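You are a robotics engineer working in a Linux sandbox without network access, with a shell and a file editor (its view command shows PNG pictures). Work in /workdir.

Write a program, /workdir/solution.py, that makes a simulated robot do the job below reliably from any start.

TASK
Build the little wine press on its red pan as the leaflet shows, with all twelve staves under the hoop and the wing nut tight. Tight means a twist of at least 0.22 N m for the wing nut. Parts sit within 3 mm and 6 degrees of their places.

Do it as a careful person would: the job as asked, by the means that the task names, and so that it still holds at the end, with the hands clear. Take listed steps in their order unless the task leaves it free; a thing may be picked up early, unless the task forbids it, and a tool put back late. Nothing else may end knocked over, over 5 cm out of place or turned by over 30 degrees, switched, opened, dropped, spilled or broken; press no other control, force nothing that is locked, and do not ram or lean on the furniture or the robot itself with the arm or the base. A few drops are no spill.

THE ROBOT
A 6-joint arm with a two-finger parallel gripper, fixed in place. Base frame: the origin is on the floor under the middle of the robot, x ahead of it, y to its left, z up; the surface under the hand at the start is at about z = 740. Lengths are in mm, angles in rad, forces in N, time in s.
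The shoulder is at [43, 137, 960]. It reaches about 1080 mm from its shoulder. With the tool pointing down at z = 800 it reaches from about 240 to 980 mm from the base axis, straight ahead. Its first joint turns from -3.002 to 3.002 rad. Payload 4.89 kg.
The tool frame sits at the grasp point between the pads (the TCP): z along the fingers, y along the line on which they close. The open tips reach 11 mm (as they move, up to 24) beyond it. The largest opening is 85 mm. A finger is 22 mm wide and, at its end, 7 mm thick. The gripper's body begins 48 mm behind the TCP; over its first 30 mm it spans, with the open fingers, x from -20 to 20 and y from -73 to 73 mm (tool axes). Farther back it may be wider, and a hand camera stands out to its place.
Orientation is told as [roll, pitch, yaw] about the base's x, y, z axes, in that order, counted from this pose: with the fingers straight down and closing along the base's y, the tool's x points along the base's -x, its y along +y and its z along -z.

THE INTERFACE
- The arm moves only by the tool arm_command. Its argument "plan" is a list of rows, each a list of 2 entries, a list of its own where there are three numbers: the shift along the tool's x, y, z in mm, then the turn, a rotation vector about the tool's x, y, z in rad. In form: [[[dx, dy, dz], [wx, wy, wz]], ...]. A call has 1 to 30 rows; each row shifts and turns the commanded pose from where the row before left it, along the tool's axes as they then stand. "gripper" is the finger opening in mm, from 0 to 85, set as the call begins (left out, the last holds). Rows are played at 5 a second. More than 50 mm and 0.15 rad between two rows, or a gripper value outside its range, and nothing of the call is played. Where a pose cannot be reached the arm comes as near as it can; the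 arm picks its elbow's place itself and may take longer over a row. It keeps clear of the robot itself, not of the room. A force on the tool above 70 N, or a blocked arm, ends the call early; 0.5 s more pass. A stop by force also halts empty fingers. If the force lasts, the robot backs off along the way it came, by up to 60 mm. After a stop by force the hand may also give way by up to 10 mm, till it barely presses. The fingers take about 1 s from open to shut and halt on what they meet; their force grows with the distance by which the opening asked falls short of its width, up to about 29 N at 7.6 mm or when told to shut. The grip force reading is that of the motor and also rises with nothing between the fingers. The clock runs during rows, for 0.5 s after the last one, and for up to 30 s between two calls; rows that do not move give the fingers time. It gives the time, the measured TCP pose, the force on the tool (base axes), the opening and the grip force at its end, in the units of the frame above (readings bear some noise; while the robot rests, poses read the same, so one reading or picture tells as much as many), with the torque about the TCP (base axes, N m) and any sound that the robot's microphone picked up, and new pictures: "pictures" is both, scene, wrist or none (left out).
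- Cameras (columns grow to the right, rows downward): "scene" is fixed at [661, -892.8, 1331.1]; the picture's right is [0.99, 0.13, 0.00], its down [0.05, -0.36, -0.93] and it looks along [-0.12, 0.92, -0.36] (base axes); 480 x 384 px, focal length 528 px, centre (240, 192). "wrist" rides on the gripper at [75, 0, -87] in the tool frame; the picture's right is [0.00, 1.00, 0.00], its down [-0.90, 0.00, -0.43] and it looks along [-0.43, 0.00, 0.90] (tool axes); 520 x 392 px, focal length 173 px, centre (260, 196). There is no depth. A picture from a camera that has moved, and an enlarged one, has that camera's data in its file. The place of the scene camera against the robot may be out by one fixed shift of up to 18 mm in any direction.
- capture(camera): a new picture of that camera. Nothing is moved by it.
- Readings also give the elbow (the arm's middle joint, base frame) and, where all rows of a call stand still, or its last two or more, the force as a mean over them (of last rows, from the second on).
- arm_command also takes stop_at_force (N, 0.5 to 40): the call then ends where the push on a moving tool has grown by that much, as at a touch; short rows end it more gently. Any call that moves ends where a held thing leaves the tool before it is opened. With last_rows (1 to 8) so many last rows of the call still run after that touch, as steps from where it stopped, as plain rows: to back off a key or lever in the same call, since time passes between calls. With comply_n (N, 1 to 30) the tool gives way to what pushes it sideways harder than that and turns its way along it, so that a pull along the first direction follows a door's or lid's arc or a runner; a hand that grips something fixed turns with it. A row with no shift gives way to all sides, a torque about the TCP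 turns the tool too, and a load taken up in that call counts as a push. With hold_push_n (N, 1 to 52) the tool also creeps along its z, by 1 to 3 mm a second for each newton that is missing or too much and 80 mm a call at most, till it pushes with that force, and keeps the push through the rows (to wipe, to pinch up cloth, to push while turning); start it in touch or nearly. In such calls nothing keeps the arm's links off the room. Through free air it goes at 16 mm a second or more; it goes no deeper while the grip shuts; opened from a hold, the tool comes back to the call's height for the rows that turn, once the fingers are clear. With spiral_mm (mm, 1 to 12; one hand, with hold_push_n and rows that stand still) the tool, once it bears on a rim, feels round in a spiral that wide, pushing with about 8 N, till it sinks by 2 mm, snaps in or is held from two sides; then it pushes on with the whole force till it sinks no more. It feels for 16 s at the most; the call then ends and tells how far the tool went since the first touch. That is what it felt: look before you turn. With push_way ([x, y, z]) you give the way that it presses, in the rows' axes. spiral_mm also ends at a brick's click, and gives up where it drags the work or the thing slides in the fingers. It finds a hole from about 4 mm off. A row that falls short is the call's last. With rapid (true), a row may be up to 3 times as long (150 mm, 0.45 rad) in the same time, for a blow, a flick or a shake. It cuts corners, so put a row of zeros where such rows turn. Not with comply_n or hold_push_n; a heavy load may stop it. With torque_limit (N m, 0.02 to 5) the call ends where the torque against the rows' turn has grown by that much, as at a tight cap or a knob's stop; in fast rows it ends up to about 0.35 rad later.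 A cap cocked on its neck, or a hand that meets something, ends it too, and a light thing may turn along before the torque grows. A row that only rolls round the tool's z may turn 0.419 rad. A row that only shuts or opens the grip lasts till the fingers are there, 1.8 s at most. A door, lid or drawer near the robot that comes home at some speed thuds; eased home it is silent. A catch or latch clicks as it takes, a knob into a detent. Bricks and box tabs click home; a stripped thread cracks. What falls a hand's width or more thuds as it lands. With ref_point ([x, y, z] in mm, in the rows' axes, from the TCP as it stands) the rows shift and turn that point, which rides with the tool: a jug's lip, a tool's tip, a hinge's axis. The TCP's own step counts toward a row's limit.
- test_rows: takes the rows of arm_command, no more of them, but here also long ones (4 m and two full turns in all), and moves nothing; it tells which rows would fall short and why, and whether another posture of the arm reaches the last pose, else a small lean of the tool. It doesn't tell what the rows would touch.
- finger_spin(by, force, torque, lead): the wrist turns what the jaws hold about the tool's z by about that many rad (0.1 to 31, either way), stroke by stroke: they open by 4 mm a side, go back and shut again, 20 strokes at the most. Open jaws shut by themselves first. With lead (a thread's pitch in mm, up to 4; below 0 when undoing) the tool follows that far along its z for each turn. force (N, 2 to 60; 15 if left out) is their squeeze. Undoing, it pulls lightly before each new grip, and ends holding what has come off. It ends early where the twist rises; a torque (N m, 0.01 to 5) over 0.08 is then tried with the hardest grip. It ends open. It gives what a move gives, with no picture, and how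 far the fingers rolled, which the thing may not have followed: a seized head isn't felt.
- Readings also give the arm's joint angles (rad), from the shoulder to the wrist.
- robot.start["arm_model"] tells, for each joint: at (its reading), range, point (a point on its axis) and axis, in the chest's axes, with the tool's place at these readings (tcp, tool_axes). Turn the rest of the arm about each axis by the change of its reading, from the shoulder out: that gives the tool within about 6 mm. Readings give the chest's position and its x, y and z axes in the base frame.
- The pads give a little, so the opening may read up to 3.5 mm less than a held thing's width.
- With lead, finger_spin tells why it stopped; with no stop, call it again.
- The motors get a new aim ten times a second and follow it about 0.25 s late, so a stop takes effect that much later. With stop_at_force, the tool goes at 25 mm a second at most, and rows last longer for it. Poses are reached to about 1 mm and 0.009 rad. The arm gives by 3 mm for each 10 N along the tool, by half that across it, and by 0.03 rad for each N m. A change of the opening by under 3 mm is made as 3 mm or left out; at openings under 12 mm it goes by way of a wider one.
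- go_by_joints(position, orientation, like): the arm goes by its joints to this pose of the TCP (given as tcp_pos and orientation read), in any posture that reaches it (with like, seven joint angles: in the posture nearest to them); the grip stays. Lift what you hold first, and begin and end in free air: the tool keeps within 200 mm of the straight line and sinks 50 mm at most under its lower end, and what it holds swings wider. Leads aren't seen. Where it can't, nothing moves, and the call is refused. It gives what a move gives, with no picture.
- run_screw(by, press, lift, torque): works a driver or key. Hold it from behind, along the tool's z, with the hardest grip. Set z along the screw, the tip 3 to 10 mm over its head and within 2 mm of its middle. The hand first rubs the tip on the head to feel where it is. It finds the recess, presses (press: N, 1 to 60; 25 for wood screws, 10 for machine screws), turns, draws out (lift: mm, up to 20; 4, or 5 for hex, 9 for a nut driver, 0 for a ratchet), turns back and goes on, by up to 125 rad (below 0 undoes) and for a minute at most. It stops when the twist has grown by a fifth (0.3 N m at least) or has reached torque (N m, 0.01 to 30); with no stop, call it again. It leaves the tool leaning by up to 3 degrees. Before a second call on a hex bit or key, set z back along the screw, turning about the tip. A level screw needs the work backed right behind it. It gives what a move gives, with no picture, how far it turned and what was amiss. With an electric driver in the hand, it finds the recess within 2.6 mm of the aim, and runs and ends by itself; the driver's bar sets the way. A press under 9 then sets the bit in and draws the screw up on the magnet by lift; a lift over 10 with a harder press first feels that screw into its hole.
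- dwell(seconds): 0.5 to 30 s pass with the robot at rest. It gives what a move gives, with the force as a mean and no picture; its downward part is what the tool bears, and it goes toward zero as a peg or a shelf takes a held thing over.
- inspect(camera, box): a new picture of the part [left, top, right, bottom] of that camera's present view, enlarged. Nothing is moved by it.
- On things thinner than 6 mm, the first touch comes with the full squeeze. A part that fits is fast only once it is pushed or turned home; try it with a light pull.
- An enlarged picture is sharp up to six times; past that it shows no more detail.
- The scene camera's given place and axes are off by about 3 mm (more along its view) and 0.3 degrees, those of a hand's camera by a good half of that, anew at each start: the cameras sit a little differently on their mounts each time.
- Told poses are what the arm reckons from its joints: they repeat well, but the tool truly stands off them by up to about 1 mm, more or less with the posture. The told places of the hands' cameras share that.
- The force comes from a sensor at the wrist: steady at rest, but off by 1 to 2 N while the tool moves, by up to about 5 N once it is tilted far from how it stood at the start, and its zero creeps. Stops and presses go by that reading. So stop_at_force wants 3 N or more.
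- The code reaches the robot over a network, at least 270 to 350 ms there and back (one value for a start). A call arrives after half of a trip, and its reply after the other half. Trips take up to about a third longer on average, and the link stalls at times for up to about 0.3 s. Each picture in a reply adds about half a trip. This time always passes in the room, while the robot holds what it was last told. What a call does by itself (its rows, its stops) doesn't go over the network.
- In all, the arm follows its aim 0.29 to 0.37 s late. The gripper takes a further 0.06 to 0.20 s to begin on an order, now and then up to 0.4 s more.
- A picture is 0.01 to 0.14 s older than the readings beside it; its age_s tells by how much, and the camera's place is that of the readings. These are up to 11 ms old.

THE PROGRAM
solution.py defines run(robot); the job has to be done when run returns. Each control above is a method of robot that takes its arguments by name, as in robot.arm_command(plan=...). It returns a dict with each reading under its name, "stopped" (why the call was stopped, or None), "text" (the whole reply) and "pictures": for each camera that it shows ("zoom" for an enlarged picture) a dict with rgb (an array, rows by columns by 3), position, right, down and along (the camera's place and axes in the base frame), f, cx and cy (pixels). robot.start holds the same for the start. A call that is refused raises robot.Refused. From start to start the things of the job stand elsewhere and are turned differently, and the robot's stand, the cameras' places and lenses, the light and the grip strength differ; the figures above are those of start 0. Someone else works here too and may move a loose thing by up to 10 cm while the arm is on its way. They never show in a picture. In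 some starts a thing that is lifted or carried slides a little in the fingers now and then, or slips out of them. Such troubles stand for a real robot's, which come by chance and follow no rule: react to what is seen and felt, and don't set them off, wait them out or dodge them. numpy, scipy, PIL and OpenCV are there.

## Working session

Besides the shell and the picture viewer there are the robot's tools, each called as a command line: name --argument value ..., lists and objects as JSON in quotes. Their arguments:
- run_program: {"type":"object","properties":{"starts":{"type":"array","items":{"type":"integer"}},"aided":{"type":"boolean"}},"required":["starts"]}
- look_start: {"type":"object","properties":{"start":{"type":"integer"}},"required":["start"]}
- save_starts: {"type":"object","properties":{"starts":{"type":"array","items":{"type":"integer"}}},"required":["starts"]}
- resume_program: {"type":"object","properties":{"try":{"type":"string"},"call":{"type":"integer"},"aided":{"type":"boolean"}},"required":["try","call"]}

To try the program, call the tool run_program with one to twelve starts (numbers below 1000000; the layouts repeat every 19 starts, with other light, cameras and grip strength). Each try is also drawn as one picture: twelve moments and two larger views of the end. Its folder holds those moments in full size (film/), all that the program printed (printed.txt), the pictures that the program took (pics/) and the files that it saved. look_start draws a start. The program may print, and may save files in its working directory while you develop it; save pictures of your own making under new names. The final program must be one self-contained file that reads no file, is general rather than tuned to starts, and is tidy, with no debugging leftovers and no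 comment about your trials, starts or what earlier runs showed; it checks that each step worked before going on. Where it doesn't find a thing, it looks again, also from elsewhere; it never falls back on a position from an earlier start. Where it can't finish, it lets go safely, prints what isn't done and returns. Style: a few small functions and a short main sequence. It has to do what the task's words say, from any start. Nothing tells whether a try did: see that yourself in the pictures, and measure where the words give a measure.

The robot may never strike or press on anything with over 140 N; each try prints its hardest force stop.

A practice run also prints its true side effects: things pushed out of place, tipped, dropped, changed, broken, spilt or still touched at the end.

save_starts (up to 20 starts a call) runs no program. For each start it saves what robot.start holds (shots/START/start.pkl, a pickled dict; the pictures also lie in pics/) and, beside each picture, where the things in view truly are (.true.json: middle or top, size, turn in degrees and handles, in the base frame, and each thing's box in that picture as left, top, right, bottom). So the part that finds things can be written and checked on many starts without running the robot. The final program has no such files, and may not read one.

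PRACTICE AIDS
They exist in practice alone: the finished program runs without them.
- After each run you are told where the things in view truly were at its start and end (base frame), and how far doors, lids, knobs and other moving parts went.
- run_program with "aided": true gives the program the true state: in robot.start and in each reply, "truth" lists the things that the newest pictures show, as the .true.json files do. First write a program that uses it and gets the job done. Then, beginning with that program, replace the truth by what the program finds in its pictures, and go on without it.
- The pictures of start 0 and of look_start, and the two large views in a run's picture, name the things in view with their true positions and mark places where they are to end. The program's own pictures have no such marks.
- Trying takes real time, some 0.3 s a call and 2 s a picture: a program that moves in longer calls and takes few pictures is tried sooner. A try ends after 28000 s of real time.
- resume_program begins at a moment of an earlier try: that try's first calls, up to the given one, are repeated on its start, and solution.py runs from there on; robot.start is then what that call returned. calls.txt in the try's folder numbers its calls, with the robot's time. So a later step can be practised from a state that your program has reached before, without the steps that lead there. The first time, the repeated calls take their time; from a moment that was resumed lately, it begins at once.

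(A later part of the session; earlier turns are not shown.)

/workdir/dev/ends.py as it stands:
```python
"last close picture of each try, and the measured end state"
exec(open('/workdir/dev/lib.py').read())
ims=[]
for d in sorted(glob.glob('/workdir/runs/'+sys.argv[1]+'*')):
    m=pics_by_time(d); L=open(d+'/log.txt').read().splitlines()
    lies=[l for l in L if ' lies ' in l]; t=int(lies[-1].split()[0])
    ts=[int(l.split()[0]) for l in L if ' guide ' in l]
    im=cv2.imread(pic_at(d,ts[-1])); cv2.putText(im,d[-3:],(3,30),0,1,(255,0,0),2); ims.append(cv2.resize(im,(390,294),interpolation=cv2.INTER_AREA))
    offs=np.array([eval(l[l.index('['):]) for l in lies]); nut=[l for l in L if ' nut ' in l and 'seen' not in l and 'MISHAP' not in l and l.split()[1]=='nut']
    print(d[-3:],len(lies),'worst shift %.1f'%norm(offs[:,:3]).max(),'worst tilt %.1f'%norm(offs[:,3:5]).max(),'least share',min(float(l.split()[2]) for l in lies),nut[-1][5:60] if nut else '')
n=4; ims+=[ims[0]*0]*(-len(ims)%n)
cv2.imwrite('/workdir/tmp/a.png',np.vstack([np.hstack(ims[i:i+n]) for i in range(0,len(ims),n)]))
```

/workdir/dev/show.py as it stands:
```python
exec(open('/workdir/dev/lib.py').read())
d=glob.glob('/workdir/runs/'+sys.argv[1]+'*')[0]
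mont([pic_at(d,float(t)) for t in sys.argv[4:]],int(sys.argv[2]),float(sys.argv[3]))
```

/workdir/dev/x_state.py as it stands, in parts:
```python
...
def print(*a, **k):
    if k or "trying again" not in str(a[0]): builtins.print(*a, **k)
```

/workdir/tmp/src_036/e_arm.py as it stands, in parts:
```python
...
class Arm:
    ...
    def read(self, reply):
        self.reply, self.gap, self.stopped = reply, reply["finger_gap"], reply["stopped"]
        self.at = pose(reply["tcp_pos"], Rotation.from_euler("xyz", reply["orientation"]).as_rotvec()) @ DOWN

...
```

run_program --starts '[144,145,146,147,148,149,150,151,152,153,154,155]'

```text
start 144: the program ran to its end; ended at 1777 s after 683 calls; force stops 0; side effects: none; picture: runs/038_start144/film.png
truly, at the start (base frame, mm): press pan middle [469.0, -487.0, 810.0], turned -125.0 degrees; oak stave middle [818.0, -266.0, 792.0], turned -134.0 degrees; oak stave middle [773.0, -313.0, 792.0], turned -134.0 degrees; oak stave middle [728.0, -359.0, 792.0], turned -134.0 degrees; oak stave middle [682.0, -406.0, 792.0], turned -134.0 degrees; oak stave middle [771.0, -221.0, 792.0], turned -134.0 degrees; oak stave middle [726.0, -267.0, 792.0], turned -134.0 degrees; oak stave middle [681.0, -314.0, 792.0], turned -134.0 degrees; oak stave middle [636.0, -361.0, 792.0], turned -134.0 degrees; oak stave middle [725.0, -176.0, 792.0], turned -134.0 degrees; oak stave middle [679.0, -222.0, 792.0], turned -134.0 degrees; oak stave middle [634.0, -269.0, 792.0], turned -134.0 degrees; oak stave middle [589.0, -316.0, 792.0], turned -134.0 degrees; half-moon board middle [222.0, -632.0, 766.0], turned 111.0 degrees; pale block middle [600.0, -237.0, 759.0], turned -73.0 degrees; half-moon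 board middle [72.0, -672.0, 766.0], turned -166.0 degrees
truly, at the end (base frame, mm): press pan middle [470.0, -487.0, 810.0], turned -125.0 degrees; oak stave middle [427.0, -521.0, 817.0], turned 114.0 degrees; oak stave middle [457.0, -442.0, 817.0], turned -155.0 degrees; oak stave middle [536.0, -470.0, 817.0], turned 115.0 degrees; oak stave middle [506.0, -550.0, 817.0], turned -155.0 degrees; oak stave middle [433.0, -460.0, 817.0], turned 55.0 degrees; oak stave middle [517.0, -447.0, 817.0], turned 144.0 degrees; oak stave middle [530.0, -531.0, 817.0], turned 55.0 degrees; oak stave middle [447.0, -545.0, 817.0], turned 145.0 degrees; oak stave middle [488.0, -436.0, 817.0], turned 175.0 degrees; oak stave middle [542.0, -502.0, 817.0], turned 85.0 degrees; oak stave middle [476.0, -555.0, 817.0], turned 174.0 degrees; half-moon board middle [504.0, -511.0, 791.0], turned -125.0 degrees; pale block middle [498.0, -473.0, 812.0], turned -125.0 degrees; half-moon board middle [461.0, -480.0, 791.0], turned 55.0 degrees; pale block middle [466.0, -519.0, 812.0], turned -125.0 degrees
The wing nut is tight, at 0.44 N m.

start 145: the program ran to its end; ended at 1545 s after 595 calls; force stops 0; side effects: none; picture: runs/038_start145/film.png
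truly, at the start (base frame, mm): press pan middle [606.0, -224.0, 810.0], turned -22.0 degrees; oak stave middle [950.0, -10.0, 792.0], turned -137.0 degrees; oak stave middle [903.0, -55.0, 792.0], turned -137.0 degrees; oak stave middle [855.0, -99.0, 792.0], turned -137.0 degrees; oak stave middle [808.0, -143.0, 792.0], turned -137.0 degrees; oak stave middle [906.0, 37.0, 792.0], turned -137.0 degrees; oak stave middle [858.0, -7.0, 792.0], turned -137.0 degrees; oak stave middle [811.0, -51.0, 792.0], turned -137.0 degrees; oak stave middle [763.0, -96.0, 792.0], turned -137.0 degrees; oak stave middle [861.0, 85.0, 792.0], turned -137.0 degrees; oak stave middle [814.0, 41.0, 792.0], turned -137.0 degrees; oak stave middle [766.0, -4.0, 792.0], turned -137.0 degrees; oak stave middle [719.0, -48.0, 792.0], turned -137.0 degrees; half-moon board middle [350.0, -289.0, 766.0], turned -137.0 degrees; pale block middle [794.0, 77.0, 759.0], turned -54.0 degrees; half-moon board middle [169.0, -403.0, 764.0], turned -11.0 degrees
truly, at the end (base frame, mm): press pan middle [607.0, -224.0, 810.0], turned -22.0 degrees; oak stave middle [649.0, -257.0, 817.0], turned -142.0 degrees; oak stave middle [565.0, -247.0, 817.0], turned 128.0 degrees; oak stave middle [576.0, -162.0, 817.0], turned -142.0 degrees; oak stave middle [660.0, -174.0, 817.0], turned 128.0 degrees; oak stave middle [590.0, -266.0, 817.0], turned 158.0 degrees; oak stave middle [557.0, -188.0, 817.0], turned 68.0 degrees; oak stave middle [635.0, -155.0, 817.0], turned 158.0 degrees; oak stave middle [667.0, -233.0, 817.0], turned 68.0 degrees; oak stave middle [621.0, -269.0, 817.0], turned -172.0 degrees; oak stave middle [552.0, -218.0, 817.0], turned 98.0 degrees; oak stave middle [604.0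, -150.0, 817.0], turned -172.0 degrees; oak stave middle [672.0, -201.0, 817.0], turned 98.0 degrees; half-moon board middle [622.0, -185.0, 791.0], turned -22.0 degrees; pale block middle [638.0, -221.0, 812.0], turned 158.0 degrees; half-moon board middle [603.0, -235.0, 791.0], turned 158.0 degrees
The wing nut is tight, at 0.48 N m.

start 146: the program ran to its end; ended at 1327 s after 540 calls; force stops 0; side effects: none; picture: runs/038_start146/film.png
truly, at the start (base frame, mm): press pan middle [623.0, -300.0, 810.0], turned -54.0 degrees; oak stave middle [965.0, -90.0, 792.0], turned -138.0 degrees; oak stave middle [917.0, -133.0, 792.0], turned -138.0 degrees; oak stave middle [869.0, -177.0, 792.0], turned -138.0 degrees; oak stave middle [821.0, -221.0, 792.0], turned -138.0 degrees; oak stave middle [922.0, -42.0, 792.0], turned -138.0 degrees; oak stave middle [874.0, -85.0, 792.0], turned -138.0 degrees; oak stave middle [825.0, -129.0, 792.0], turned -138.0 degrees; oak stave middle [777.0, -173.0, 792.0], turned -138.0 degrees; oak stave middle [878.0, 7.0, 792.0], turned -138.0 degrees; oak stave middle [830.0, -37.0, 792.0], turned -138.0 degrees; oak stave middle [782.0, -81.0, 792.0], turned -138.0 degrees; oak stave middle [734.0, -125.0, 792.0], turned -138.0 degrees; half-moon board middle [281.0, -410.0, 766.0], turned 128.0 degrees; pale block middle [770.0, 124.0, 758.0], turned -117.0 degrees; half-moon board middle [202.0, -455.0, 766.0], turned 131.0 degrees
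truly, at the end (base frame, mm): press pan middle [623.0, -300.0, 810.0], turned -54.0 degrees; oak stave middle [641.0, -351.0, 817.0], turned -174.0 degrees; oak stave middle [629.0, -231.0, 817.0], turned -174.0 degrees; oak stave middle [694.0, -286.0, 817.0], turned 96.0 degrees; oak stave middle [586.0, -327.0, 817.0], turned -54.0 degrees; oak stave middle [600.0, -243.0, 817.0], turned -144.0 degrees; oak stave middle [684.0, -257.0, 817.0], turned 126.0 degrees; oak stave middle [670.0, -340.0, 817.0], turned -144.0 degrees; oak stave middle [610.0, -347.0, 817.0], turned 156.0 degrees; oak stave middle [580.0, -267.0, 817.0], turned 66.0 degrees; oak stave middle [659.0, -237.0, 817.0], turned 156.0 degrees; oak stave middle [689.0, -316.0, 817.0], turned 66.0 degrees; half-moon board middle [656.0, -276.0, 791.0], turned -55.0 degrees; pale block middle [651.0, -313.0, 812.0], turned 125.0 degrees; half-moon board middle [613.0, -307.0, 791.0], turned 126.0 degrees; pale block middle [619.0, -270.0, 812.0], turned 126.0 degrees
The wing nut is tight, at 0.44 N m.

start 147: the program ran to its end; ended at 1670 s after 664 calls; force stops 0; side effects: none; picture: runs/038_start147/film.png
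truly, at the start (base frame, mm): press pan middle [579.0, 330.0, 810.0], turned 63.0 degrees; oak stave middle [401.0, 734.0, 792.0], turned -46.0 degrees; oak stave middle [446.0, 687.0, 792.0], turned -46.0 degrees; oak stave middle [491.0, 641.0, 792.0], turned -46.0 degrees; oak stave middle [537.0, 594.0, 792.0], turned -46.0 degrees; oak stave middle [354.0, 688.0, 792.0], turned -46.0 degrees; oak stave middle [399.0, 642.0, 792.0], turned -46.0 degrees; oak stave middle [445.0, 595.0, 792.0], turned -46.0 degrees; oak stave middle [490.0, 549.0, 792.0], turned -46.0 degrees; oak stave middle [307.0, 643.0, 792.0], turned -46.0 degrees; oak stave middle [353.0, 597.0, 792.0], turned -46.0 degrees; oak stave middle [398.0, 550.0, 792.0], turned -46.0 degrees; oak stave middle [443.0, 503.0, 792.0], turned -46.0 degrees; half-moon board middle [663.0, 83.0, 766.0], turned -174.0 degrees; pale block middle [336.0, 508.0, 759.0], turned -28.0 degrees; half-moon board middle [810.0, -40.0, 766.0], turned 105.0 degrees
truly, at the end (base frame, mm): press pan middle [579.0, 330.0, 810.0], turned 63.0 degrees; oak stave middle [616.0, 369.0, 817.0], turned 123.0 degrees; oak stave middle [599.0, 286.0, 817.0], turned 33.0 degrees; oak stave middle [516.0, 303.0, 817.0], turned 123.0 degrees; oak stave middle [533.0, 386.0, 817.0], turned 33.0 degrees; oak stave middle [626.0, 340.0, 817.0], turned -87.0 degrees; oak stave middle [506.0, 334.0, 817.0], turned -87.0 degrees; oak stave middle [563.0, 396.0, 817.0], turned 3.0 degrees; oak stave middle [620.0, 310.0, 817.0], turned -117.0 degrees; oak stave middle [539.0, 283.0, 817.0], turned 153.0 degrees; oak stave middle [513.0, 364.0, 817.0], turned -117.0 degrees; oak stave middle [593.0, 390.0, 817.0], turned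 -27.0 degrees; half-moon board middle [543.0, 349.0, 791.0], turned 63.0 degrees; pale block middle [554.0, 312.0, 812.0], turned -117.0 degrees; half-moon board middle [591.0, 325.0, 791.0], turned -117.0 degrees; pale block middle [579.0, 361.0, 812.0], turned 63.0 degrees
The wing nut is tight, at 0.43 N m.

start 148: the program ran to its end; ended at 1713 s after 682 calls; force stops 0; side effects: none; picture: runs/038_start148/film.png
truly, at the start (base frame, mm): press pan middle [665.0, -71.0, 810.0], turned -120.0 degrees; oak stave middle [850.0, 325.0, 792.0], turned -90.0 degrees; oak stave middle [850.0, 260.0, 792.0], turned -90.0 degrees; oak stave middle [850.0, 195.0, 792.0], turned -90.0 degrees; oak stave middle [850.0, 130.0, 792.0], turned -90.0 degrees; oak stave middle [785.0, 325.0, 792.0], turned -90.0 degrees; oak stave middle [785.0, 260.0, 792.0], turned -90.0 degrees; oak stave middle [785.0, 195.0, 792.0], turned -90.0 degrees; oak stave middle [785.0, 130.0, 792.0], turned -90.0 degrees; oak stave middle [720.0, 325.0, 792.0], turned -90.0 degrees; oak stave middle [720.0, 260.0, 792.0], turned -90.0 degrees; oak stave middle [720.0, 195.0, 792.0], turned -90.0 degrees; oak stave middle [720.0, 130.0, 792.0], turned -90.0 degrees; half-moon board middle [590.0, -323.0, 766.0], turned -86.0 degrees; pale block middle [879.0, 386.0, 749.0], turned 72.0 degrees; half-moon board middle [598.0, -453.0, 766.0], turned -86.0 degrees
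truly, at the end (base frame, mm): press pan middle [665.0, -71.0, 810.0], turned -120.0 degrees; oak stave middle [647.0, -27.0, 817.0], turned 30.0 degrees; oak stave middle [730.0, -49.0, 817.0], turned 120.0 degrees; oak stave middle [708.0, -131.0, 817.0], turned 30.0 degrees; oak stave middle [618.0, -79.0, 817.0], turned 90.0 degrees; oak stave middle [678.0, -19.0, 817.0], turned -180.0 degrees; oak stave middle [738.0, -79.0, 817.0], turned 90.0 degrees; oak stave middle [678.0, -139.0, 817.0], turned 0.0 degrees; oak stave middle [626.0, -49.0, 817.0], turned -120.0 degrees; oak stave middle [708.0, -27.0, 817.0], turned 150.0 degrees; oak stave middle [730.0, -109.0, 817.0], turned -120.0 degrees; oak stave middle [647.0, -131.0, 817.0], turned -30.0 degrees; half-moon board middle [701.0, -92.0, 791.0], turned -120.0 degrees; pale block middle [666.0, -104.0, 812.0], turned 60.0 degrees; half-moon board middle [654.0, -66.0, 791.0], turned 60.0 degrees; pale block middle [691.0, -57.0, 812.0], turned 61.0 degrees
The wing nut is tight, at 0.48 N m.

start 149: the program ran to its end; ended at 1625 s after 641 calls; force stops 0; side effects: none; picture: runs/038_start149/film.png
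truly, at the start (base frame, mm): press pan middle [513.0, 485.0, 810.0], turned -46.0 degrees; oak stave middle [304.0, 826.0, 792.0], turned -47.0 degrees; oak stave middle [349.0, 778.0, 792.0], turned -47.0 degrees; oak stave middle [393.0, 731.0, 792.0], turned -47.0 degrees; oak stave middle [438.0, 684.0, 792.0], turned -47.0 degrees; oak stave middle [257.0, 781.0, 792.0], turned -47.0 degrees; oak stave middle [301.0, 734.0, 792.0], turned -47.0 degrees; oak stave middle [346.0, 687.0, 792.0], turned -47.0 degrees; oak stave middle [391.0, 639.0, 792.0], turned -47.0 degrees; oak stave middle [209.0, 736.0, 792.0], turned -47.0 degrees; oak stave middle [254.0, 689.0, 792.0], turned -47.0 degrees; oak stave middle [299.0, 642.0, 792.0], turned -47.0 degrees; oak stave middle [343.0, 595.0, 792.0], turned -47.0 degrees; half-moon board middle [616.0, 213.0, 766.0], turned -59.0 degrees; pale block middle [139.0, 720.0, 759.0], turned 71.0 degrees; half-moon board middle [695.0, 126.0, 766.0], turned -47.0 degrees
truly, at the end (base frame, mm): press pan middle [513.0, 485.0, 810.0], turned -46.0 degrees; oak stave middle [466.0, 481.0, 817.0], turned -76.0 degrees; oak stave middle [509.0, 554.0, 817.0], turned -166.0 degrees; oak stave middle [582.0, 511.0, 817.0], turned -76.0 degrees; oak stave middle [481.0, 453.0, 817.0], turned 134.0 degrees; oak stave middle [482.0, 538.0, 817.0], turned -136.0 degrees; oak stave middle [567.0, 538.0, 817.0], turned 134.0 degrees; oak stave middle [566.0, 453.0, 817.0], turned -135.0 degrees; oak stave middle [508.0, 438.0, 817.0], turned 165.0 degrees; oak stave middle [467.0, 512.0, 817.0], turned -106.0 degrees; oak stave middle [540.0, 554.0, 817.0], turned 164.0 degrees; oak stave middle [582.0, 479.0, 817.0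], turned -106.0 degrees; half-moon board middle [544.0, 514.0, 791.0], turned -45.0 degrees; pale block middle [506.0, 515.0, 812.0], turned 134.0 degrees; half-moon board middle [505.0, 476.0, 791.0], turned 135.0 degrees; pale block middle [543.0, 476.0, 812.0], turned 12.0 degrees
The wing nut is tight, at 0.48 N m.

start 150: the program ran to its end; ended at 1792 s after 708 calls; force stops 0; side effects: none; picture: runs/038_start150/film.png
truly, at the start (base frame, mm): press pan middle [393.0, 445.0, 810.0], turned -36.0 degrees; oak stave middle [195.0, 795.0, 792.0], turned -45.0 degrees; oak stave middle [241.0, 749.0, 792.0], turned -45.0 degrees; oak stave middle [287.0, 703.0, 792.0], turned -45.0 degrees; oak stave middle [333.0, 657.0, 792.0], turned -45.0 degrees; oak stave middle [149.0, 749.0, 792.0], turned -45.0 degrees; oak stave middle [195.0, 703.0, 792.0], turned -45.0 degrees; oak stave middle [241.0, 657.0, 792.0], turned -45.0 degrees; oak stave middle [287.0, 611.0, 792.0], turned -45.0 degrees; oak stave middle [103.0, 703.0, 792.0], turned -45.0 degrees; oak stave middle [149.0, 657.0, 792.0], turned -45.0 degrees; oak stave middle [195.0, 611.0, 792.0], turned -45.0 degrees; oak stave middle [241.0, 565.0, 792.0], turned -45.0 degrees; half-moon board middle [491.0, 174.0, 766.0], turned 53.0 degrees; pale block middle [98.0, 789.0, 749.0], turned -35.0 degrees; half-moon board middle [554.0, 44.0, 766.0], turned -43.0 degrees
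truly, at the end (base frame, mm): press pan middle [393.0, 445.0, 810.0], turned -36.0 degrees; oak stave middle [426.0, 402.0, 817.0], turned -156.0 degrees; oak stave middle [347.0, 433.0, 817.0], turned -66.0 degrees; oak stave middle [378.0, 512.0, 817.0], turned 24.0 degrees; oak stave middle [457.0, 482.0, 817.0], turned -66.0 degrees; oak stave middle [367.0, 409.0, 817.0], turned 144.0 degrees; oak stave middle [353.0, 493.0, 817.0], turned -126.0 degrees; oak stave middle [438.0, 506.0, 817.0], turned 144.0 degrees; oak stave middle [451.0, 421.0, 817.0], turned -126.0 degrees; oak stave middle [396.0, 398.0, 817.0], turned 174.0 degrees; oak stave middle [342.0, 464.0, 817.0], turned -96.0 degrees; oak stave middle [462.0, 451.0, 817.0], turned -96.0 degrees; half-moon board middle [416.0, 480.0, 791.0], turned -35.0 degrees; half-moon board middle [385.0, 437.0, 791.0], turned 144.0 degrees; pale block middle [379.0, 474.0, 812.0], turned -35.0 degrees; pressure plate middle [403.0, 458.0, 831.0], turned -6.0 degrees
Stopped: the brass washer could not be put in its place. Not done: brass washer, wing nut, tightening the wing nut.

start 151: the program ran to its end; ended at 1973 s after 711 calls; force stops 0; side effects: none; picture: runs/038_start151/film.png
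truly, at the start (base frame, mm): press pan middle [344.0, -512.0, 810.0], turned 19.0 degrees; oak stave middle [729.0, -331.0, 792.0], turned -133.0 degrees; oak stave middle [684.0, -378.0, 792.0], turned -133.0 degrees; oak stave middle [640.0, -426.0, 792.0], turned -133.0 degrees; oak stave middle [595.0, -473.0, 792.0], turned -133.0 degrees; oak stave middle [681.0, -286.0, 792.0], turned -133.0 degrees; oak stave middle [637.0, -334.0, 792.0], turned -133.0 degrees; oak stave middle [592.0, -381.0, 792.0], turned -133.0 degrees; oak stave middle [548.0, -428.0, 792.0], turned -133.0 degrees; oak stave middle [634.0, -242.0, 792.0], turned -133.0 degrees; oak stave middle [590.0, -289.0, 792.0], turned -133.0 degrees; oak stave middle [545.0, -336.0, 792.0], turned -133.0 degrees; oak stave middle [500.0, -384.0, 792.0], turned -133.0 degrees; half-moon board middle [109.0, -621.0, 766.0], turned -80.0 degrees; pale block middle [598.0, -175.0, 759.0], turned 155.0 degrees; half-moon board middle [-33.0, -700.0, 766.0], turned 116.0 degrees
truly, at the end (base frame, mm): press pan middle [344.0, -511.0, 810.0], turned 19.0 degrees; oak stave middle [384.0, -536.0, 817.0], turned 49.0 degrees; oak stave middle [299.0, -542.0, 817.0], turned 139.0 degrees; oak stave middle [280.0, -486.0, 817.0], turned -101.0 degrees; oak stave middle [350.0, -438.0, 817.0], turned -11.0 degrees; oak stave middle [358.0, -554.0, 817.0], turned 19.0 degrees; oak stave middle [397.0, -508.0, 817.0], turned 79.0 degrees; oak stave middle [293.0, -458.0, 817.0], turned -131.0 degrees; oak stave middle [379.0, -452.0, 817.0], turned -41.0 degrees; oak stave middle [327.0, -556.0, 817.0], turned 169.0 degrees; oak stave middle [282.0, -517.0, 817.0], turned 109.0 degrees; oak stave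 middle [320.0, -441.0, 817.0], turned -161.0 degrees; oak stave middle [395.0, -478.0, 817.0], turned -71.0 degrees; half-moon board middle [332.0, -473.0, 791.0], turned 19.0 degrees; pale block middle [365.0, -488.0, 812.0], turned -161.0 degrees; half-moon board middle [348.0, -523.0, 791.0], turned -161.0 degrees
The wing nut is tight, at 0.49 N m.

start 152: the program ran to its end; ended at 1455 s after 568 calls; force stops 0; side effects: none; picture: runs/038_start152/film.png
truly, at the start (base frame, mm): press pan middle [513.0, 454.0, 810.0], turned 129.0 degrees; oak stave middle [276.0, 797.0, 792.0], turned -49.0 degrees; oak stave middle [319.0, 748.0, 792.0], turned -49.0 degrees; oak stave middle [362.0, 699.0, 792.0], turned -49.0 degrees; oak stave middle [404.0, 650.0, 792.0], turned -49.0 degrees; oak stave middle [227.0, 754.0, 792.0], turned -49.0 degrees; oak stave middle [270.0, 705.0, 792.0], turned -49.0 degrees; oak stave middle [313.0, 656.0, 792.0], turned -49.0 degrees; oak stave middle [356.0, 607.0, 792.0], turned -49.0 degrees; oak stave middle [178.0, 711.0, 792.0], turned -49.0 degrees; oak stave middle [221.0, 662.0, 792.0], turned -49.0 degrees; oak stave middle [264.0, 613.0, 792.0], turned -49.0 degrees; oak stave middle [307.0, 564.0, 792.0], turned -49.0 degrees; half-moon board middle [545.0, 165.0, 766.0], turned -41.0 degrees; pale block middle [202.0, 599.0, 759.0], turned -171.0 degrees; half-moon board middle [679.0, 32.0, 766.0], turned 125.0 degrees
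truly, at the end (base frame, mm): press pan middle [513.0, 454.0, 810.0], turned 129.0 degrees; oak stave middle [522.0, 501.0, 817.0], turned 159.0 degrees; oak stave middle [557.0, 423.0, 817.0], turned -111.0 degrees; oak stave middle [480.0, 389.0, 817.0], turned 159.0 degrees; oak stave middle [444.0, 466.0, 817.0], turned -111.0 degrees; oak stave middle [547.0, 483.0, 817.0], turned 129.0 degrees; oak stave middle [538.0, 398.0, 817.0], turned -141.0 degrees; oak stave middle [454.0, 407.0, 817.0], turned 129.0 degrees; oak stave middle [463.0, 491.0, 817.0], turned -141.0 degrees; oak stave middle [491.0, 504.0, 817.0], turned -171.0 degrees; oak stave middle [560.0, 454.0, 817.0], turned -81.0 degrees; oak stave middle [442.0, 435.0, 817.0], turned -81.0 degrees; half-moon board middle [480.0, 427.0, 791.0], turned 129.0 degrees; pale block middle [518.0, 424.0, 812.0], turned -50.0 degrees; half-moon board middle [521.0, 462.0, 791.0], turned -51.0 degrees; pale block middle [483.0, 465.0, 812.0], turned -51.0 degrees
The wing nut is tight, at 0.44 N m.

start 153: the program ran to its end; ended at 1530 s after 604 calls; force stops 0; side effects: none; picture: runs/038_start153/film.png
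truly, at the start (base frame, mm): press pan middle [388.0, -541.0, 810.0], turned 143.0 degrees; oak stave middle [766.0, -368.0, 792.0], turned -138.0 degrees; oak stave middle [718.0, -411.0, 792.0], turned -138.0 degrees; oak stave middle [670.0, -455.0, 792.0], turned -138.0 degrees; oak stave middle [622.0, -499.0, 792.0], turned -138.0 degrees; oak stave middle [722.0, -320.0, 792.0], turned -138.0 degrees; oak stave middle [674.0, -363.0, 792.0], turned -138.0 degrees; oak stave middle [626.0, -407.0, 792.0], turned -138.0 degrees; oak stave middle [578.0, -451.0, 792.0], turned -138.0 degrees; oak stave middle [679.0, -272.0, 792.0], turned -138.0 degrees; oak stave middle [631.0, -315.0, 792.0], turned -138.0 degrees; oak stave middle [583.0, -359.0, 792.0], turned -138.0 degrees; oak stave middle [535.0, -403.0, 792.0], turned -138.0 degrees; half-moon board middle [152.0, -678.0, 766.0], turned -128.0 degrees; pale block middle [624.0, -190.0, 759.0], turned -19.0 degrees; half-moon board middle [71.0, -780.0, 766.0], turned -128.0 degrees
truly, at the end (base frame, mm): press pan middle [388.0, -541.0, 810.0], turned 143.0 degrees; oak stave middle [435.0, -530.0, 817.0], turned 113.0 degrees; oak stave middle [402.0, -609.0, 817.0], turned 22.0 degrees; oak stave middle [323.0, -576.0, 817.0], turned -67.0 degrees; oak stave middle [387.0, -494.0, 817.0], turned 173.0 degrees; oak stave middle [438.0, -561.0, 817.0], turned 83.0 degrees; oak stave middle [371.0, -612.0, 817.0], turned 173.0 degrees; oak stave middle [320.0, -546.0, 817.0], turned -97.0 degrees; oak stave middle [416.0, -505.0, 817.0], turned 143.0 degrees; oak stave middle [426.0, -589.0, 817.0], turned 53.0 degrees; oak stave middle [342.0, -601.0, 817.0], turned 143.0 degrees; oak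 stave middle [331.0, -516.0, 817.0], turned -128.0 degrees; half-moon board middle [363.0, -573.0, 791.0], turned 143.0 degrees; pale block middle [358.0, -537.0, 812.0], turned -37.0 degrees; half-moon board middle [395.0, -532.0, 791.0], turned -38.0 degrees; pale block middle [399.0, -569.0, 812.0], turned -37.0 degrees
The wing nut is tight, at 0.53 N m.

start 154: the program ran to its end; ended at 1638 s after 633 calls; force stops 0; side effects: none; picture: runs/038_start154/film.png
truly, at the start (base frame, mm): press pan middle [627.0, -148.0, 810.0], turned 96.0 degrees; oak stave middle [746.0, 268.0, 792.0], turned -92.0 degrees; oak stave middle [744.0, 204.0, 792.0], turned -92.0 degrees; oak stave middle [742.0, 139.0, 792.0], turned -92.0 degrees; oak stave middle [740.0, 74.0, 792.0], turned -92.0 degrees; oak stave middle [681.0, 270.0, 792.0], turned -92.0 degrees; oak stave middle [679.0, 205.0, 792.0], turned -92.0 degrees; oak stave middle [677.0, 141.0, 792.0], turned -92.0 degrees; oak stave middle [675.0, 76.0, 792.0], turned -92.0 degrees; oak stave middle [616.0, 272.0, 792.0], turned -92.0 degrees; oak stave middle [614.0, 207.0, 792.0], turned -92.0 degrees; oak stave middle [612.0, 142.0, 792.0], turned -92.0 degrees; oak stave middle [610.0, 77.0, 792.0], turned -92.0 degrees; half-moon board middle [469.0, -375.0, 766.0], turned 152.0 degrees; pale block middle [558.0, 143.0, 759.0], turned -6.0 degrees; half-moon board middle [458.0, -526.0, 765.0], turned -109.0 degrees
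truly, at the end (base frame, mm): press pan middle [627.0, -148.0, 810.0], turned 96.0 degrees; oak stave middle [637.0, -95.0, 817.0], turned 156.0 degrees; oak stave middle [667.0, -173.0, 817.0], turned 66.0 degrees; oak stave middle [588.0, -204.0, 817.0], turned 156.0 degrees; oak stave middle [661.0, -114.0, 817.0], turned 126.0 degrees; oak stave middle [648.0, -198.0, 817.0], turned -144.0 degrees; oak stave middle [564.0, -185.0, 817.0], turned 126.0 degrees; oak stave middle [578.0, -101.0, 817.0], turned 36.0 degrees; oak stave middle [672.0, -143.0, 817.0], turned 96.0 degrees; oak stave middle [619.0, -209.0, 817.0], turned -174.0 degrees; oak stave middle [553.0, -155.0, 817.0], turned 96.0 degrees; oak stave middle [607.0, -90.0, 817.0], turned 6.0 degrees; half-moon board middle [586.0, -152.0, 791.0], turned 96.0 degrees; pale block middle [616.0, -176.0, 812.0], turned 96.0 degrees; half-moon board middle [638.0, -146.0, 791.0], turned -84.0 degrees; pale block middle [610.0, -122.0, 812.0], turned -85.0 degrees
The wing nut is tight, at 0.43 N m.

start 155: the program ran to its end; ended at 980 s after 315 calls; force stops 0; side effects: none; picture: runs/038_start155/film.png
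truly, at the start (base frame, mm): press pan middle [524.0, 483.0, 810.0], turned -133.0 degrees; oak stave middle [336.0, 866.0, 792.0], turned -45.0 degrees; oak stave middle [382.0, 820.0, 792.0], turned -45.0 degrees; oak stave middle [428.0, 774.0, 792.0], turned -45.0 degrees; oak stave middle [474.0, 728.0, 792.0], turned -45.0 degrees; oak stave middle [290.0, 820.0, 792.0], turned -45.0 degrees; oak stave middle [336.0, 774.0, 792.0], turned -45.0 degrees; oak stave middle [382.0, 728.0, 792.0], turned -45.0 degrees; oak stave middle [428.0, 682.0, 792.0], turned -45.0 degrees; oak stave middle [244.0, 774.0, 792.0], turned -45.0 degrees; oak stave middle [290.0, 728.0, 792.0], turned -45.0 degrees; oak stave middle [336.0, 682.0, 792.0], turned -45.0 degrees; oak stave middle [382.0, 636.0, 792.0], turned -45.0 degrees; half-moon board middle [592.0, 235.0, 766.0], turned 45.0 degrees; pale block middle [364.0, 904.0, 755.0], turned 24.0 degrees; half-moon board middle [703.0, 125.0, 766.0], turned -34.0 degrees
truly, at the end (base frame, mm): press pan middle [524.0, 483.0, 810.0], turned -133.0 degrees; oak stave middle [336.0, 866.0, 792.0], turned -45.0 degrees; oak stave middle [382.0, 820.0, 792.0], turned -45.0 degrees; oak stave middle [428.0, 774.0, 792.0], turned -45.0 degrees; oak stave middle [474.0, 728.0, 792.0], turned -45.0 degrees; oak stave middle [290.0, 820.0, 792.0], turned -45.0 degrees; oak stave middle [336.0, 774.0, 792.0], turned -45.0 degrees; oak stave middle [382.0, 728.0, 792.0], turned -45.0 degrees; oak stave middle [428.0, 682.0, 792.0], turned -45.0 degrees; oak stave middle [244.0, 774.0, 792.0], turned -45.0 degrees; oak stave middle [290.0, 728.0, 792.0], turned -45.0 degrees; oak stave middle [336.0, 682.0, 792.0], turned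 -45.0 degrees; oak stave middle [382.0, 636.0, 792.0], turned -45.0 degrees; pale block middle [364.0, 904.0, 755.0], turned 24.0 degrees; half-moon board middle [554.0, 455.0, 791.0], turned -132.0 degrees; pale block middle [208.0, 819.0, 749.0], turned 134.0 degrees
Stopped: the half-moon board could not be put in its place. Not done: half-moon board, pale block, pale block, red plate, oak stave, oak stave, oak stave, oak stave, oak stave, oak stave, oak stave, oak stave, oak stave, oak stave, oak stave, oak stave, hoop, brass washer, wing nut, tightening the wing nut.
```

```bash
cd /workdir; grep -H "DROP" runs/038_*/log.txt | sed 's/runs.038_start//; s/.log.txt//' | cut -c1-130; echo; grep -h MISHAP runs/038_*/log.txt | cut -c6- | sort | uniq -c | sort -rn; python3 dev/ends.py 038
```

```text
144: 464 DROP red plate 4 18 [284.97, -839.84, 804.82] in pan [394.33, 39.1, 65.82]
144: 613 DROP oak stave 5 12 [544.58, -409.26, 889.61] in pan [-107.01, 1.01, 150.6]
144:1246 DROP wing nut 11 31 [189.05, -736.56, 810.38] in pan [365.79, -98.93, 71.38]
145: 125 DROP half-moon board 4 18 [395.94, -272.26, 803.7] in pan [-177.34, -139.41, 64.2]
145: 622 DROP oak stave 10 11 [635.87, -154.53, 922.29] in pan [0.29, 60.27, 182.8]
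145:1121 DROP wing nut 8 15 [465.27, -314.74, 873.6] in pan [-97.09, -152.53, 134.1]
146: 262 DROP red plate 1 17 [425.37, -686.49, 803.91] in pan [198.34, -400.76, 64.5]
146: 705 DROP oak stave 12 16 [650.65, -271.54, 943.31] in pan [-6.94, 24.43, 203.9]
146: 974 DROP wing nut 12 15 [593.66, -318.63, 916.81] in pan [-1.99, -49.33, 177.4]
147: 198 DROP pale block 1 26 [336.2, 508.63, 864.23] in pan [49.55, 282.95, 124.48]
147:1004 DROP oak stave 10 17 [518.35, 476.51, 852.03] in pan [102.94, 105.86, 112.29]
147:1154 DROP hoop 5 12 [741.37, 289.26, 887.88] in pan [36.25, -177.6, 148.16]
148: 305 DROP pale block 15 19 [697.29, -25.68, 908.89] in pan [-56.2, -8.86, 170.06]
148: 803 DROP oak stave 2 14 [839.52, 247.09, 827.93] in pan [-363.59, -21.18, 89.09]
148:1068 DROP hoop 9 11 [678.94, -94.5, 907.18] in pan [12.62, 9.45, 168.35]
149: 198 DROP pale block 16 18 [493.23, 521.15, 909.47] in pan [-39.78, -3.89, 170.28]
149: 422 DROP oak stave 8 12 [515.71, 510.49, 942.59] in pan [-16.42, 4.66, 203.4]
149:1103 DROP hoop 11 12 [523.29, 496.28, 902.87] in pan [-0.97, 0.1, 163.68]
150: 356 DROP red plate 14 16 [414.88, 448.48, 910.49] in pan [15.94, 0.06, 171.58]
150: 676 DROP oak stave 7 17 [321.72, 627.83, 827.62] in pan [-164.94, 90.17, 88.69]
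150:1060 DROP brass washer 12 15 [434.0, 420.07, 904.91] in pan [48.12, -11.64, 166.01]
151: 213 DROP half-moon board 12 19 [253.57, -520.78, 916.2] in pan [-87.25, 4.23, 176.2]
151: 710 DROP oak stave 3 15 [592.93, -359.75, 828.0] in pan [285.97, 46.71, 88.0]
151:1569 DROP brass washer 5 16 [153.61, -738.56, 799.9] in pan [-252.34, -169.46, 59.9]
152: 134 DROP half-moon board 24 28 [486.95, 401.46, 917.66] in pan [-24.51, 37.9, 178.13]
152: 860 DROP oak stave 8 17 [323.65, 614.69, 828.03] in pan [243.94, 29.74, 88.49]
152:1009 DROP hoop 5 11 [593.82, 355.4, 909.06] in pan [-127.75, -15.82, 169.54]
153: 330 DROP red plate 2 16 [232.52, -938.45, 795.85] in pan [-118.41, 394.71, 56.72]
153: 778 DROP oak stave 6 14 [569.13, -367.99, 827.85] in pan [-39.4, -262.93, 88.71]
153:1008 DROP hoop 5 11 [302.33, -674.46, 908.6] in pan [-13.53, 142.58, 169.45]
154: 258 DROP red plate 10 15 [660.83, -256.75, 850.68] in pan [-111.86, -36.52, 111.3]
154: 404 DROP oak stave 14 25 [620.57, -25.01, 851.48] in pan [122.83, -21.01, 112.1]
154:1132 DROP hoop 2 10 [662.98, -341.96, 887.51] in pan [-196.83, -29.65, 148.13]
155: 125 DROP half-moon board 15 31 [572.78, 341.03, 830.48] in pan [71.58, 117.43, 91.7]

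     34 MISHAP dropped on purpose
     23 MISHAP the fingers find no room round it
     12 MISHAP the part slipped out of the fingers
     11 MISHAP it is not near where it was
      4 MISHAP it is no longer there
      1 MISHAP it does not come away in the fingers
144 20 worst shift 1.7 worst tilt 0.2 least share 0.78 nut 0.88 [0.2, -0.1, 109.9, -0.0, -0.1, 116.2] 32.1
145 21 worst shift 4.9 worst tilt 0.2 least share 0.56 nut 0.87 [-0.0, -0.1, 110.3, 0.0, -0.0, -126.0] 31.5
146 20 worst shift 1.0 worst tilt 0.2 least share 0.8 nut 0.86 [0.0, -0.1, 109.7, 0.0, 0.0, -85.8] 23.5
147 20 worst shift 1.2 worst tilt 0.2 least share 0.83 nut 0.88 [-0.1, 0.1, 110.1, 0.0, -0.1, -152.2] 23.4
148 20 worst shift 1.6 worst tilt 0.1 least share 0.77 nut 0.86 [0.1, 0.2, 110.2, 0.0, -0.0, -33.3] 31.3
149 20 worst shift 1.3 worst tilt 0.3 least share 0.81 nut 0.87 [-0.2, -0.1, 110.2, 0.0, -0.0, -35.6] 24.2
150 18 worst shift 1.4 worst tilt 0.4 least share 0.8 nut [0.81, 0.33]
151 20 worst shift 2.1 worst tilt 0.2 least share 0.77 nut 0.85 [-0.3, -0.0, 109.2, -0.0, 0.0, 147.4] 31.9
152 21 worst shift 2.7 worst tilt 0.2 least share 0.47 nut 0.86 [-0.1, -0.0, 109.9, -0.0, 0.0, 150.4] 25.2
153 20 worst shift 1.3 worst tilt 0.5 least share 0.73 nut 0.86 [-0.1, -0.1, 110.3, 0.0, -0.0, 23.9] 32.1
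154 20 worst shift 1.3 worst tilt 0.2 least share 0.79 nut 0.88 [-0.1, -0.1, 110.0, 0.0, 0.0, 116.5] 31.6
155 1 worst shift 0.9 worst tilt 0.1 least share 0.81 nut [0.75, 0.29]
```

```bash
cd /workdir; echo 155; awk '/DROP/{f=1} f' runs/038_start155/log.txt | cut -c1-170 | head -45; echo 150;  awk '/DROP brass/{f=1} f' runs/038_start150/log.txt | cut -c1-170 | head -30; echo 149; awk '/step 2/{f=1} /step 4/{f=0} f' runs/038_start149/log.txt | cut -c1-170 | head -40
```

```text
155
 125 DROP half-moon board 15 31 [572.78, 341.03, 830.48] in pan [71.58, 117.43, 91.7]
 130 MISHAP dropped on purpose
 139 seen half-moon board 0.07 [4.9, 1.0, -0.5, -0.4, 0.0, 1.9]
 171 ring
candidates [(0.23, 0.71, [511.0, 303.0, 756.0], 126), (0.16, 0.71, [511.0, 303.0, 756.0], 126), (0.13, 0.56, [537.0, 473.0, 753.0], 124)]
 205 seen half-moon board 0.7 [-0.1, -0.7, -0.5, -0.1, 0.0, 0.0]
 205 MISHAP the fingers find no room round it
 209 seen half-moon board 0.8 [-0.0, -0.0, 0.7, 0.3, -0.7, 0.2]
 209 plan True 0.65 width 72 tilts [10, 10]
 212 last 0.87 [0.1, 0.1, 0.0, -0.0, 0.0, -0.3]
 218 grip 72.0 [0.0, -0.0, -0.4, 0.0, -0.2, -0.0]
 227 held 0.89 0.89 gap 72.0 [-0.4, -0.0, 1.5, 0.0, 0.0, -0.1]
 227 guide 0.9 [0.0, -0.1, 0.1, 0.0, -0.0, 0.0]
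 234 down [1.0, -0.5, -1.25] [-0.1, 0.6, 0.3] True
 238 lies 0.81 [-0.0, 0.5, -0.7, -0.1, 0.0, 0.2]
 238 == step 1
 238 drag [-43.47, -11.65, 0.0] 0.0
 255 seen half-moon board 0.32 [-1.7, -5.0, 14.8, -25.2, 0.9, -12.4]
 290 ring
candidates [(0.26, 0.71, [507.0, 306.0, 753.0], 132), (0.16, 0.43, [517.0, 313.0, 765.0], 49), (0.14, 0.28, [484.0, 319.0, 766.0], 132)]
 324 seen half-moon board 0.82 [0.0, -0.9, -0.7, -0.1, 0.0, -0.0]
 324 MISHAP the fingers find no room round it
 324 drag [-43.47, -11.65, 0.0] 0.0
 342 seen half-moon board 0.23 [1.5, -5.2, 9.1, -18.0, -6.2, -7.7]
 376 ring
candidates [(0.3, 0.68, [492.0, 305.0, 754.0], 180), (0.09, 0.36, [523.0, 418.0, 756.0], 152), (0.13, 0.28, [456.0, 281.0, 751.0], 172)]
 409 seen half-moon board 0.84 [-0.0, 0.0, -0.5, -0.0, 0.0, -0.0]
 409 MISHAP the fingers find no room round it
 409 drag [-43.47, -11.65, 0.0] 0.0
 426 seen half-moon board 0.78 [-0.2, 0.7, 0.1, -0.3, 0.3, 0.2]
 426 MISHAP the fingers find no room round it
 426 drag [-38.97, 22.5, 0.0] 0.0
 442 seen half-moon board 0.09 [5.6, -5.2, 15.2, -34.9, -0.9, 1.9]
 477 ring
candidates [(0.09, 0.42, [535.0, 479.0, 762.0], 89), (0.09, 0.32, [525.0, 417.0, 751.0], 164), (0.08, 0.33, [575.0, 412.0, 752.0], 140)]
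 510 seen half-moon board 0.45 [-0.9, -0.3, -0.1, -0.0, 0.2, 0.7]
 510 MISHAP it is not near where it was
 550 stock 0.83
boards [[316.0, 708.0], [732.0, 292.0]] [0.16 0.65 0.65]
racked [0.7, 0.71, 0.74, 0.74, 0.75, 0.75, 0.75, 0.76, 0.76, 0.76, 0.79, 0.79]
hoop [0.86, 0.2]
half-moon board [0.3, 0.29]
half-moon board [0.41, 0.35]
red plate [0.76, 0.13]
wing nut [0.79, 0.34]
150
1060 DROP brass washer 12 15 [434.0, 420.07, 904.91] in pan [48.12, -11.64, 166.01]
1065 MISHAP dropped on purpose
1073 seen brass washer 0.26 [-4.2, -0.3, -0.3, -0.1, -0.0, -0.4]
1106 ring
candidates [(0.13, 0.42, [407.0, 365.0, 760.0], 111), (0.11, 0.4, [335.0, 519.0, 793.0], 97), (0.13, 0.35, [323.0, 402.0, 757.0], 89)]
1106 MISHAP it is not near where it was
1154 stock 0.62
boards [[174.0, 638.0], [596.0, 198.0]] [0.21 0.48 0.48]
racked [0.14, 0.16, 0.17, 0.18, 0.19, 0.2, 0.2, 0.2, 0.23, 0.25, 0.26, 0.28]
wing nut [0.77, 0.32]
brass washer [0.2, 0.19]
brass washer [0.49, 0.42]
1188 seen brass washer 0.07 [-0.6, -4.4, 1.7, 11.9, 1.4, 1.1]
1219 ring
candidates [(0.07, 0.23, [146.0, 967.0, 754.0], 102), (0.08, 0.22, [139.0, 962.0, 755.0], 103), (0.07, 0.19, [139.0, 968.0, 764.0], 103)]
1219 MISHAP it is not near where it was
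1270 stock 0.58
boards [[174.0, 638.0], [596.0, 198.0]] [0.23 0.47 0.47]
racked [0.13, 0.18, 0.18, 0.19, 0.19, 0.22, 0.23, 0.24, 0.25, 0.25, 0.26, 0.3]
wing nut [0.77, 0.31]
brass washer [0.18, 0.18]
brass washer [0.35, 0.3]
1309 seen brass washer 0.07 [-1.7, -1.9, 0.9, -3.0, 1.7, 0.3]
1345 ring
candidates [(0.1, 0.33, [653.0, 86.0, 743.0], 14), (0.09, 0.27, [479.0, 74.0, 762.0], 72), (0.09, 0.26, [486.0, 66.0, 760.0], 66)]
1345 MISHAP it is not near where it was
1390 stock 0.55
boards [[174.0, 638.0], [596.0, 198.0]] [0.46 0.46 0.46]
racked [0.16, 0.16, 0.16, 0.18, 0.18, 0.18, 0.2, 0.2, 0.21, 0.22, 0.22, 0.25]
wing nut [0.79, 0.26]
149
 175 == step 2
 180 seen pale block 0.84 [-0.2, -0.4, 1.4, -2.1, 4.0, 0.6]
 180 plan True 0.5 width 66 tilts [10, 10]
 184 last 0.86 [-0.1, 0.1, -0.0, 0.0, 0.0, -0.1]
 189 grip 66.0 [-0.1, 0.7, -0.5, -0.1, 0.1, -0.2]
 198 DROP pale block 16 18 [493.23, 521.15, 909.47] in pan [-39.78, -3.89, 170.28]
 203 MISHAP dropped on purpose
 212 seen pale block 0.3 [-3.7, 0.4, -0.8, 0.5, -0.7, -2.8]
 246 ring
candidates [(0.47, 0.79, [390.0, 514.0, 748.0], 0), (0.13, 0.42, [683.0, 654.0, 744.0], 45), (0.13, 0.41, [664.0, 672.0, 746.0], 42)]
 262 seen pale block 0.93 [0.0, 0.0, 0.4, -0.1, 0.0, -0.0]
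 262 plan True 1.41 width 66 tilts [16, 16]
 268 last 0.85 [-0.2, -0.1, 0.0, 0.0, -0.0, 0.1]
 274 grip 66.0 [-0.0, -0.2, -0.5, 0.1, -0.1, -0.0]
 279 held 0.78 0.79 gap 66.0 [0.2, -0.1, 0.8, 0.0, 0.0, 0.0]
 279 guide 0.85 [-0.3, -0.1, 0.3, -0.0, -0.0, 0.0]
 286 down [0.48, 0.15, -0.79] [0.0, -1.4, 1.0] True
 290 lies 0.86 [-0.0, 0.4, -0.0, -0.0, -0.0, -0.1]
 290 == step 3
 299 seen pale block 0.92 [0.5, -0.6, -1.5, -0.0, -3.7, 0.1]
 299 plan True 0.71 width 66 tilts [10, 10]
 302 last 0.91 [-0.1, -0.4, 0.0, -0.0, -0.0, -0.1]
 308 grip 66.0 [0.7, 0.0, -0.4, 0.1, 0.0, 0.1]
 322 held 0.76 0.83 gap 66.0 [-0.1, 0.0, -0.5, -0.0, -0.1, 0.0]
 322 guide 0.88 [-0.3, 0.1, 0.0, -0.0, -0.0, -0.0]
 329 down [-0.08, 0.78, 0.78] [-0.1, 0.4, 1.1] True
 333 lies 0.91 [-0.1, -0.0, 0.1, -0.0, 0.0, 0.3]
```

```bash
cd /workdir; python3 - <<'E'
import glob,collections
C=collections.Counter(); n=0
for d in sorted(glob.glob('runs/03[0-9]_*')):
    try: L=open(d+'/log.txt').read().splitlines()
    except: continue
    n+=1; out=[]
    for i,l in enumerate(L):
        if 'slipped' in l:
            prev=[x for x in L[:i] if len(x.split())>1 and x.split()[1]=='seen'][-1]
            forced='DROP' in L[i-1]
            c=next((x for x in L[i:i+5] if x.startswith('candidates')),'')
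            k=prev.split()[3] if prev.split()[2]!='hoop' else 'hoop'
            out.append((l.split()[0],k,'forced' if forced else L[i-1].split()[1],c[12:52])); C[k]+=not forced
    if out: print(d[5:],out)
print(n,C)
E
```

```text
031_start117 [('809', 'washer', 'grip', '')]
031_start118 [('163', 'board', 'grip', ''), ('207', 'board', 'grip', '')]
031_start119 [('706', 'stave', 'grip', '')]
031_start120 [('196', 'block', 'grip', ''), ('505', 'stave', 'grip', '')]
031_start121 [('831', 'hoop', 'grip', '')]
032_start118 [('122', 'nut', 'grip', '')]
034_start119 [('228', 'board', 'grip', ''), ('1012', 'stave', 'grip', '')]
035_start126 [('902', 'stave', 'grip', ''), ('1830', 'washer', 'grip', '')]
035_start130 [('1980', 'stave', 'grip', ''), ('3558', 'nut', 'grip', '')]
036_start132 [('741', 'hoop', 'grip', '(0.41, 0.79, [213.0, -750.0, 758.0], 0),')]
036_start133 [('801', 'stave', 'grip', '(0.22, 0.72, [410.0, 520.0, 774.0], 42),')]
036_start134 [('749', 'hoop', 'grip', '(0.38, 0.87, [241.0, -765.0, 758.0], 0),')]
036_start136 [('741', 'stave', 'grip', '(0.36, 0.61, [272.0, 798.0, 755.0], 91),')]
036_start137 [('156', 'board', 'grip', '(0.21, 0.62, [-110.0, -687.0, 764.0], 13')]
038_start144 [('236', 'block', 'grip', '(0.46, 0.81, [614.0, -216.0, 757.0], 2),'), ('1434', 'nut', 'grip', '(0.36, 0.8, [194.0, -620.0, 765.0], 0), ')]
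038_start147 [('319', 'block', 'grip', '(0.34, 0.78, [372.0, 530.0, 758.0], 1), '), ('589', 'stave', 'grip', '(0.35, 0.75, [460.0, 534.0, 792.0], 0), '), ('830', 'stave', 'grip', '(0.32, 0.8, [465.0, 623.0, 762.0], 90), '), ('1241', 'hoop', 'grip', '(0.43, 0.84, [768.0, 220.0, 758.0], 0), ')]
038_start148 [('408', 'plate', 'grip', '(0.35, 0.75, [844.0, -493.0, 758.0], 0),')]
038_start151 [('120', 'board', 'grip', '(0.34, 0.66, [107.0, -617.0, 766.0], 1),'), ('790', 'stave', 'grip', '(0.26, 0.46, [562.0, -404.0, 751.0], 90)')]
038_start153 [('1186', 'nut', 'grip', '(0.38, 0.73, [220.0, -750.0, 765.0], 1),')]
038_start154 [('484', 'stave', 'grip', '(0.4, 0.68, [740.0, -59.0, 744.0], 91), '), ('559', 'stave', 'grip', '(0.37, 0.67, [712.0, 9.0, 744.0], 90), (')]
58 Counter({'stave': 12, 'board': 5, 'hoop': 4, 'nut': 4, 'block': 3, 'washer': 2, 'plate': 1})
```

```bash
cd /workdir; python3 dev/show.py 038_start155 3 0.85 205 324 409 442 455 470; cp tmp/a.png tmp/b.png; python3 dev/show.py 038_start150 3 0.85 1073 1078 1082 1086 1094 1102; python3 -c "
import cv2,numpy as np;cv2.imwrite('/workdir/tmp/a.png',np.vstack([cv2.imread('/workdir/tmp/b.png'),cv2.imread('/workdir/tmp/a.png')]))"
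```

```text
(no output)
```

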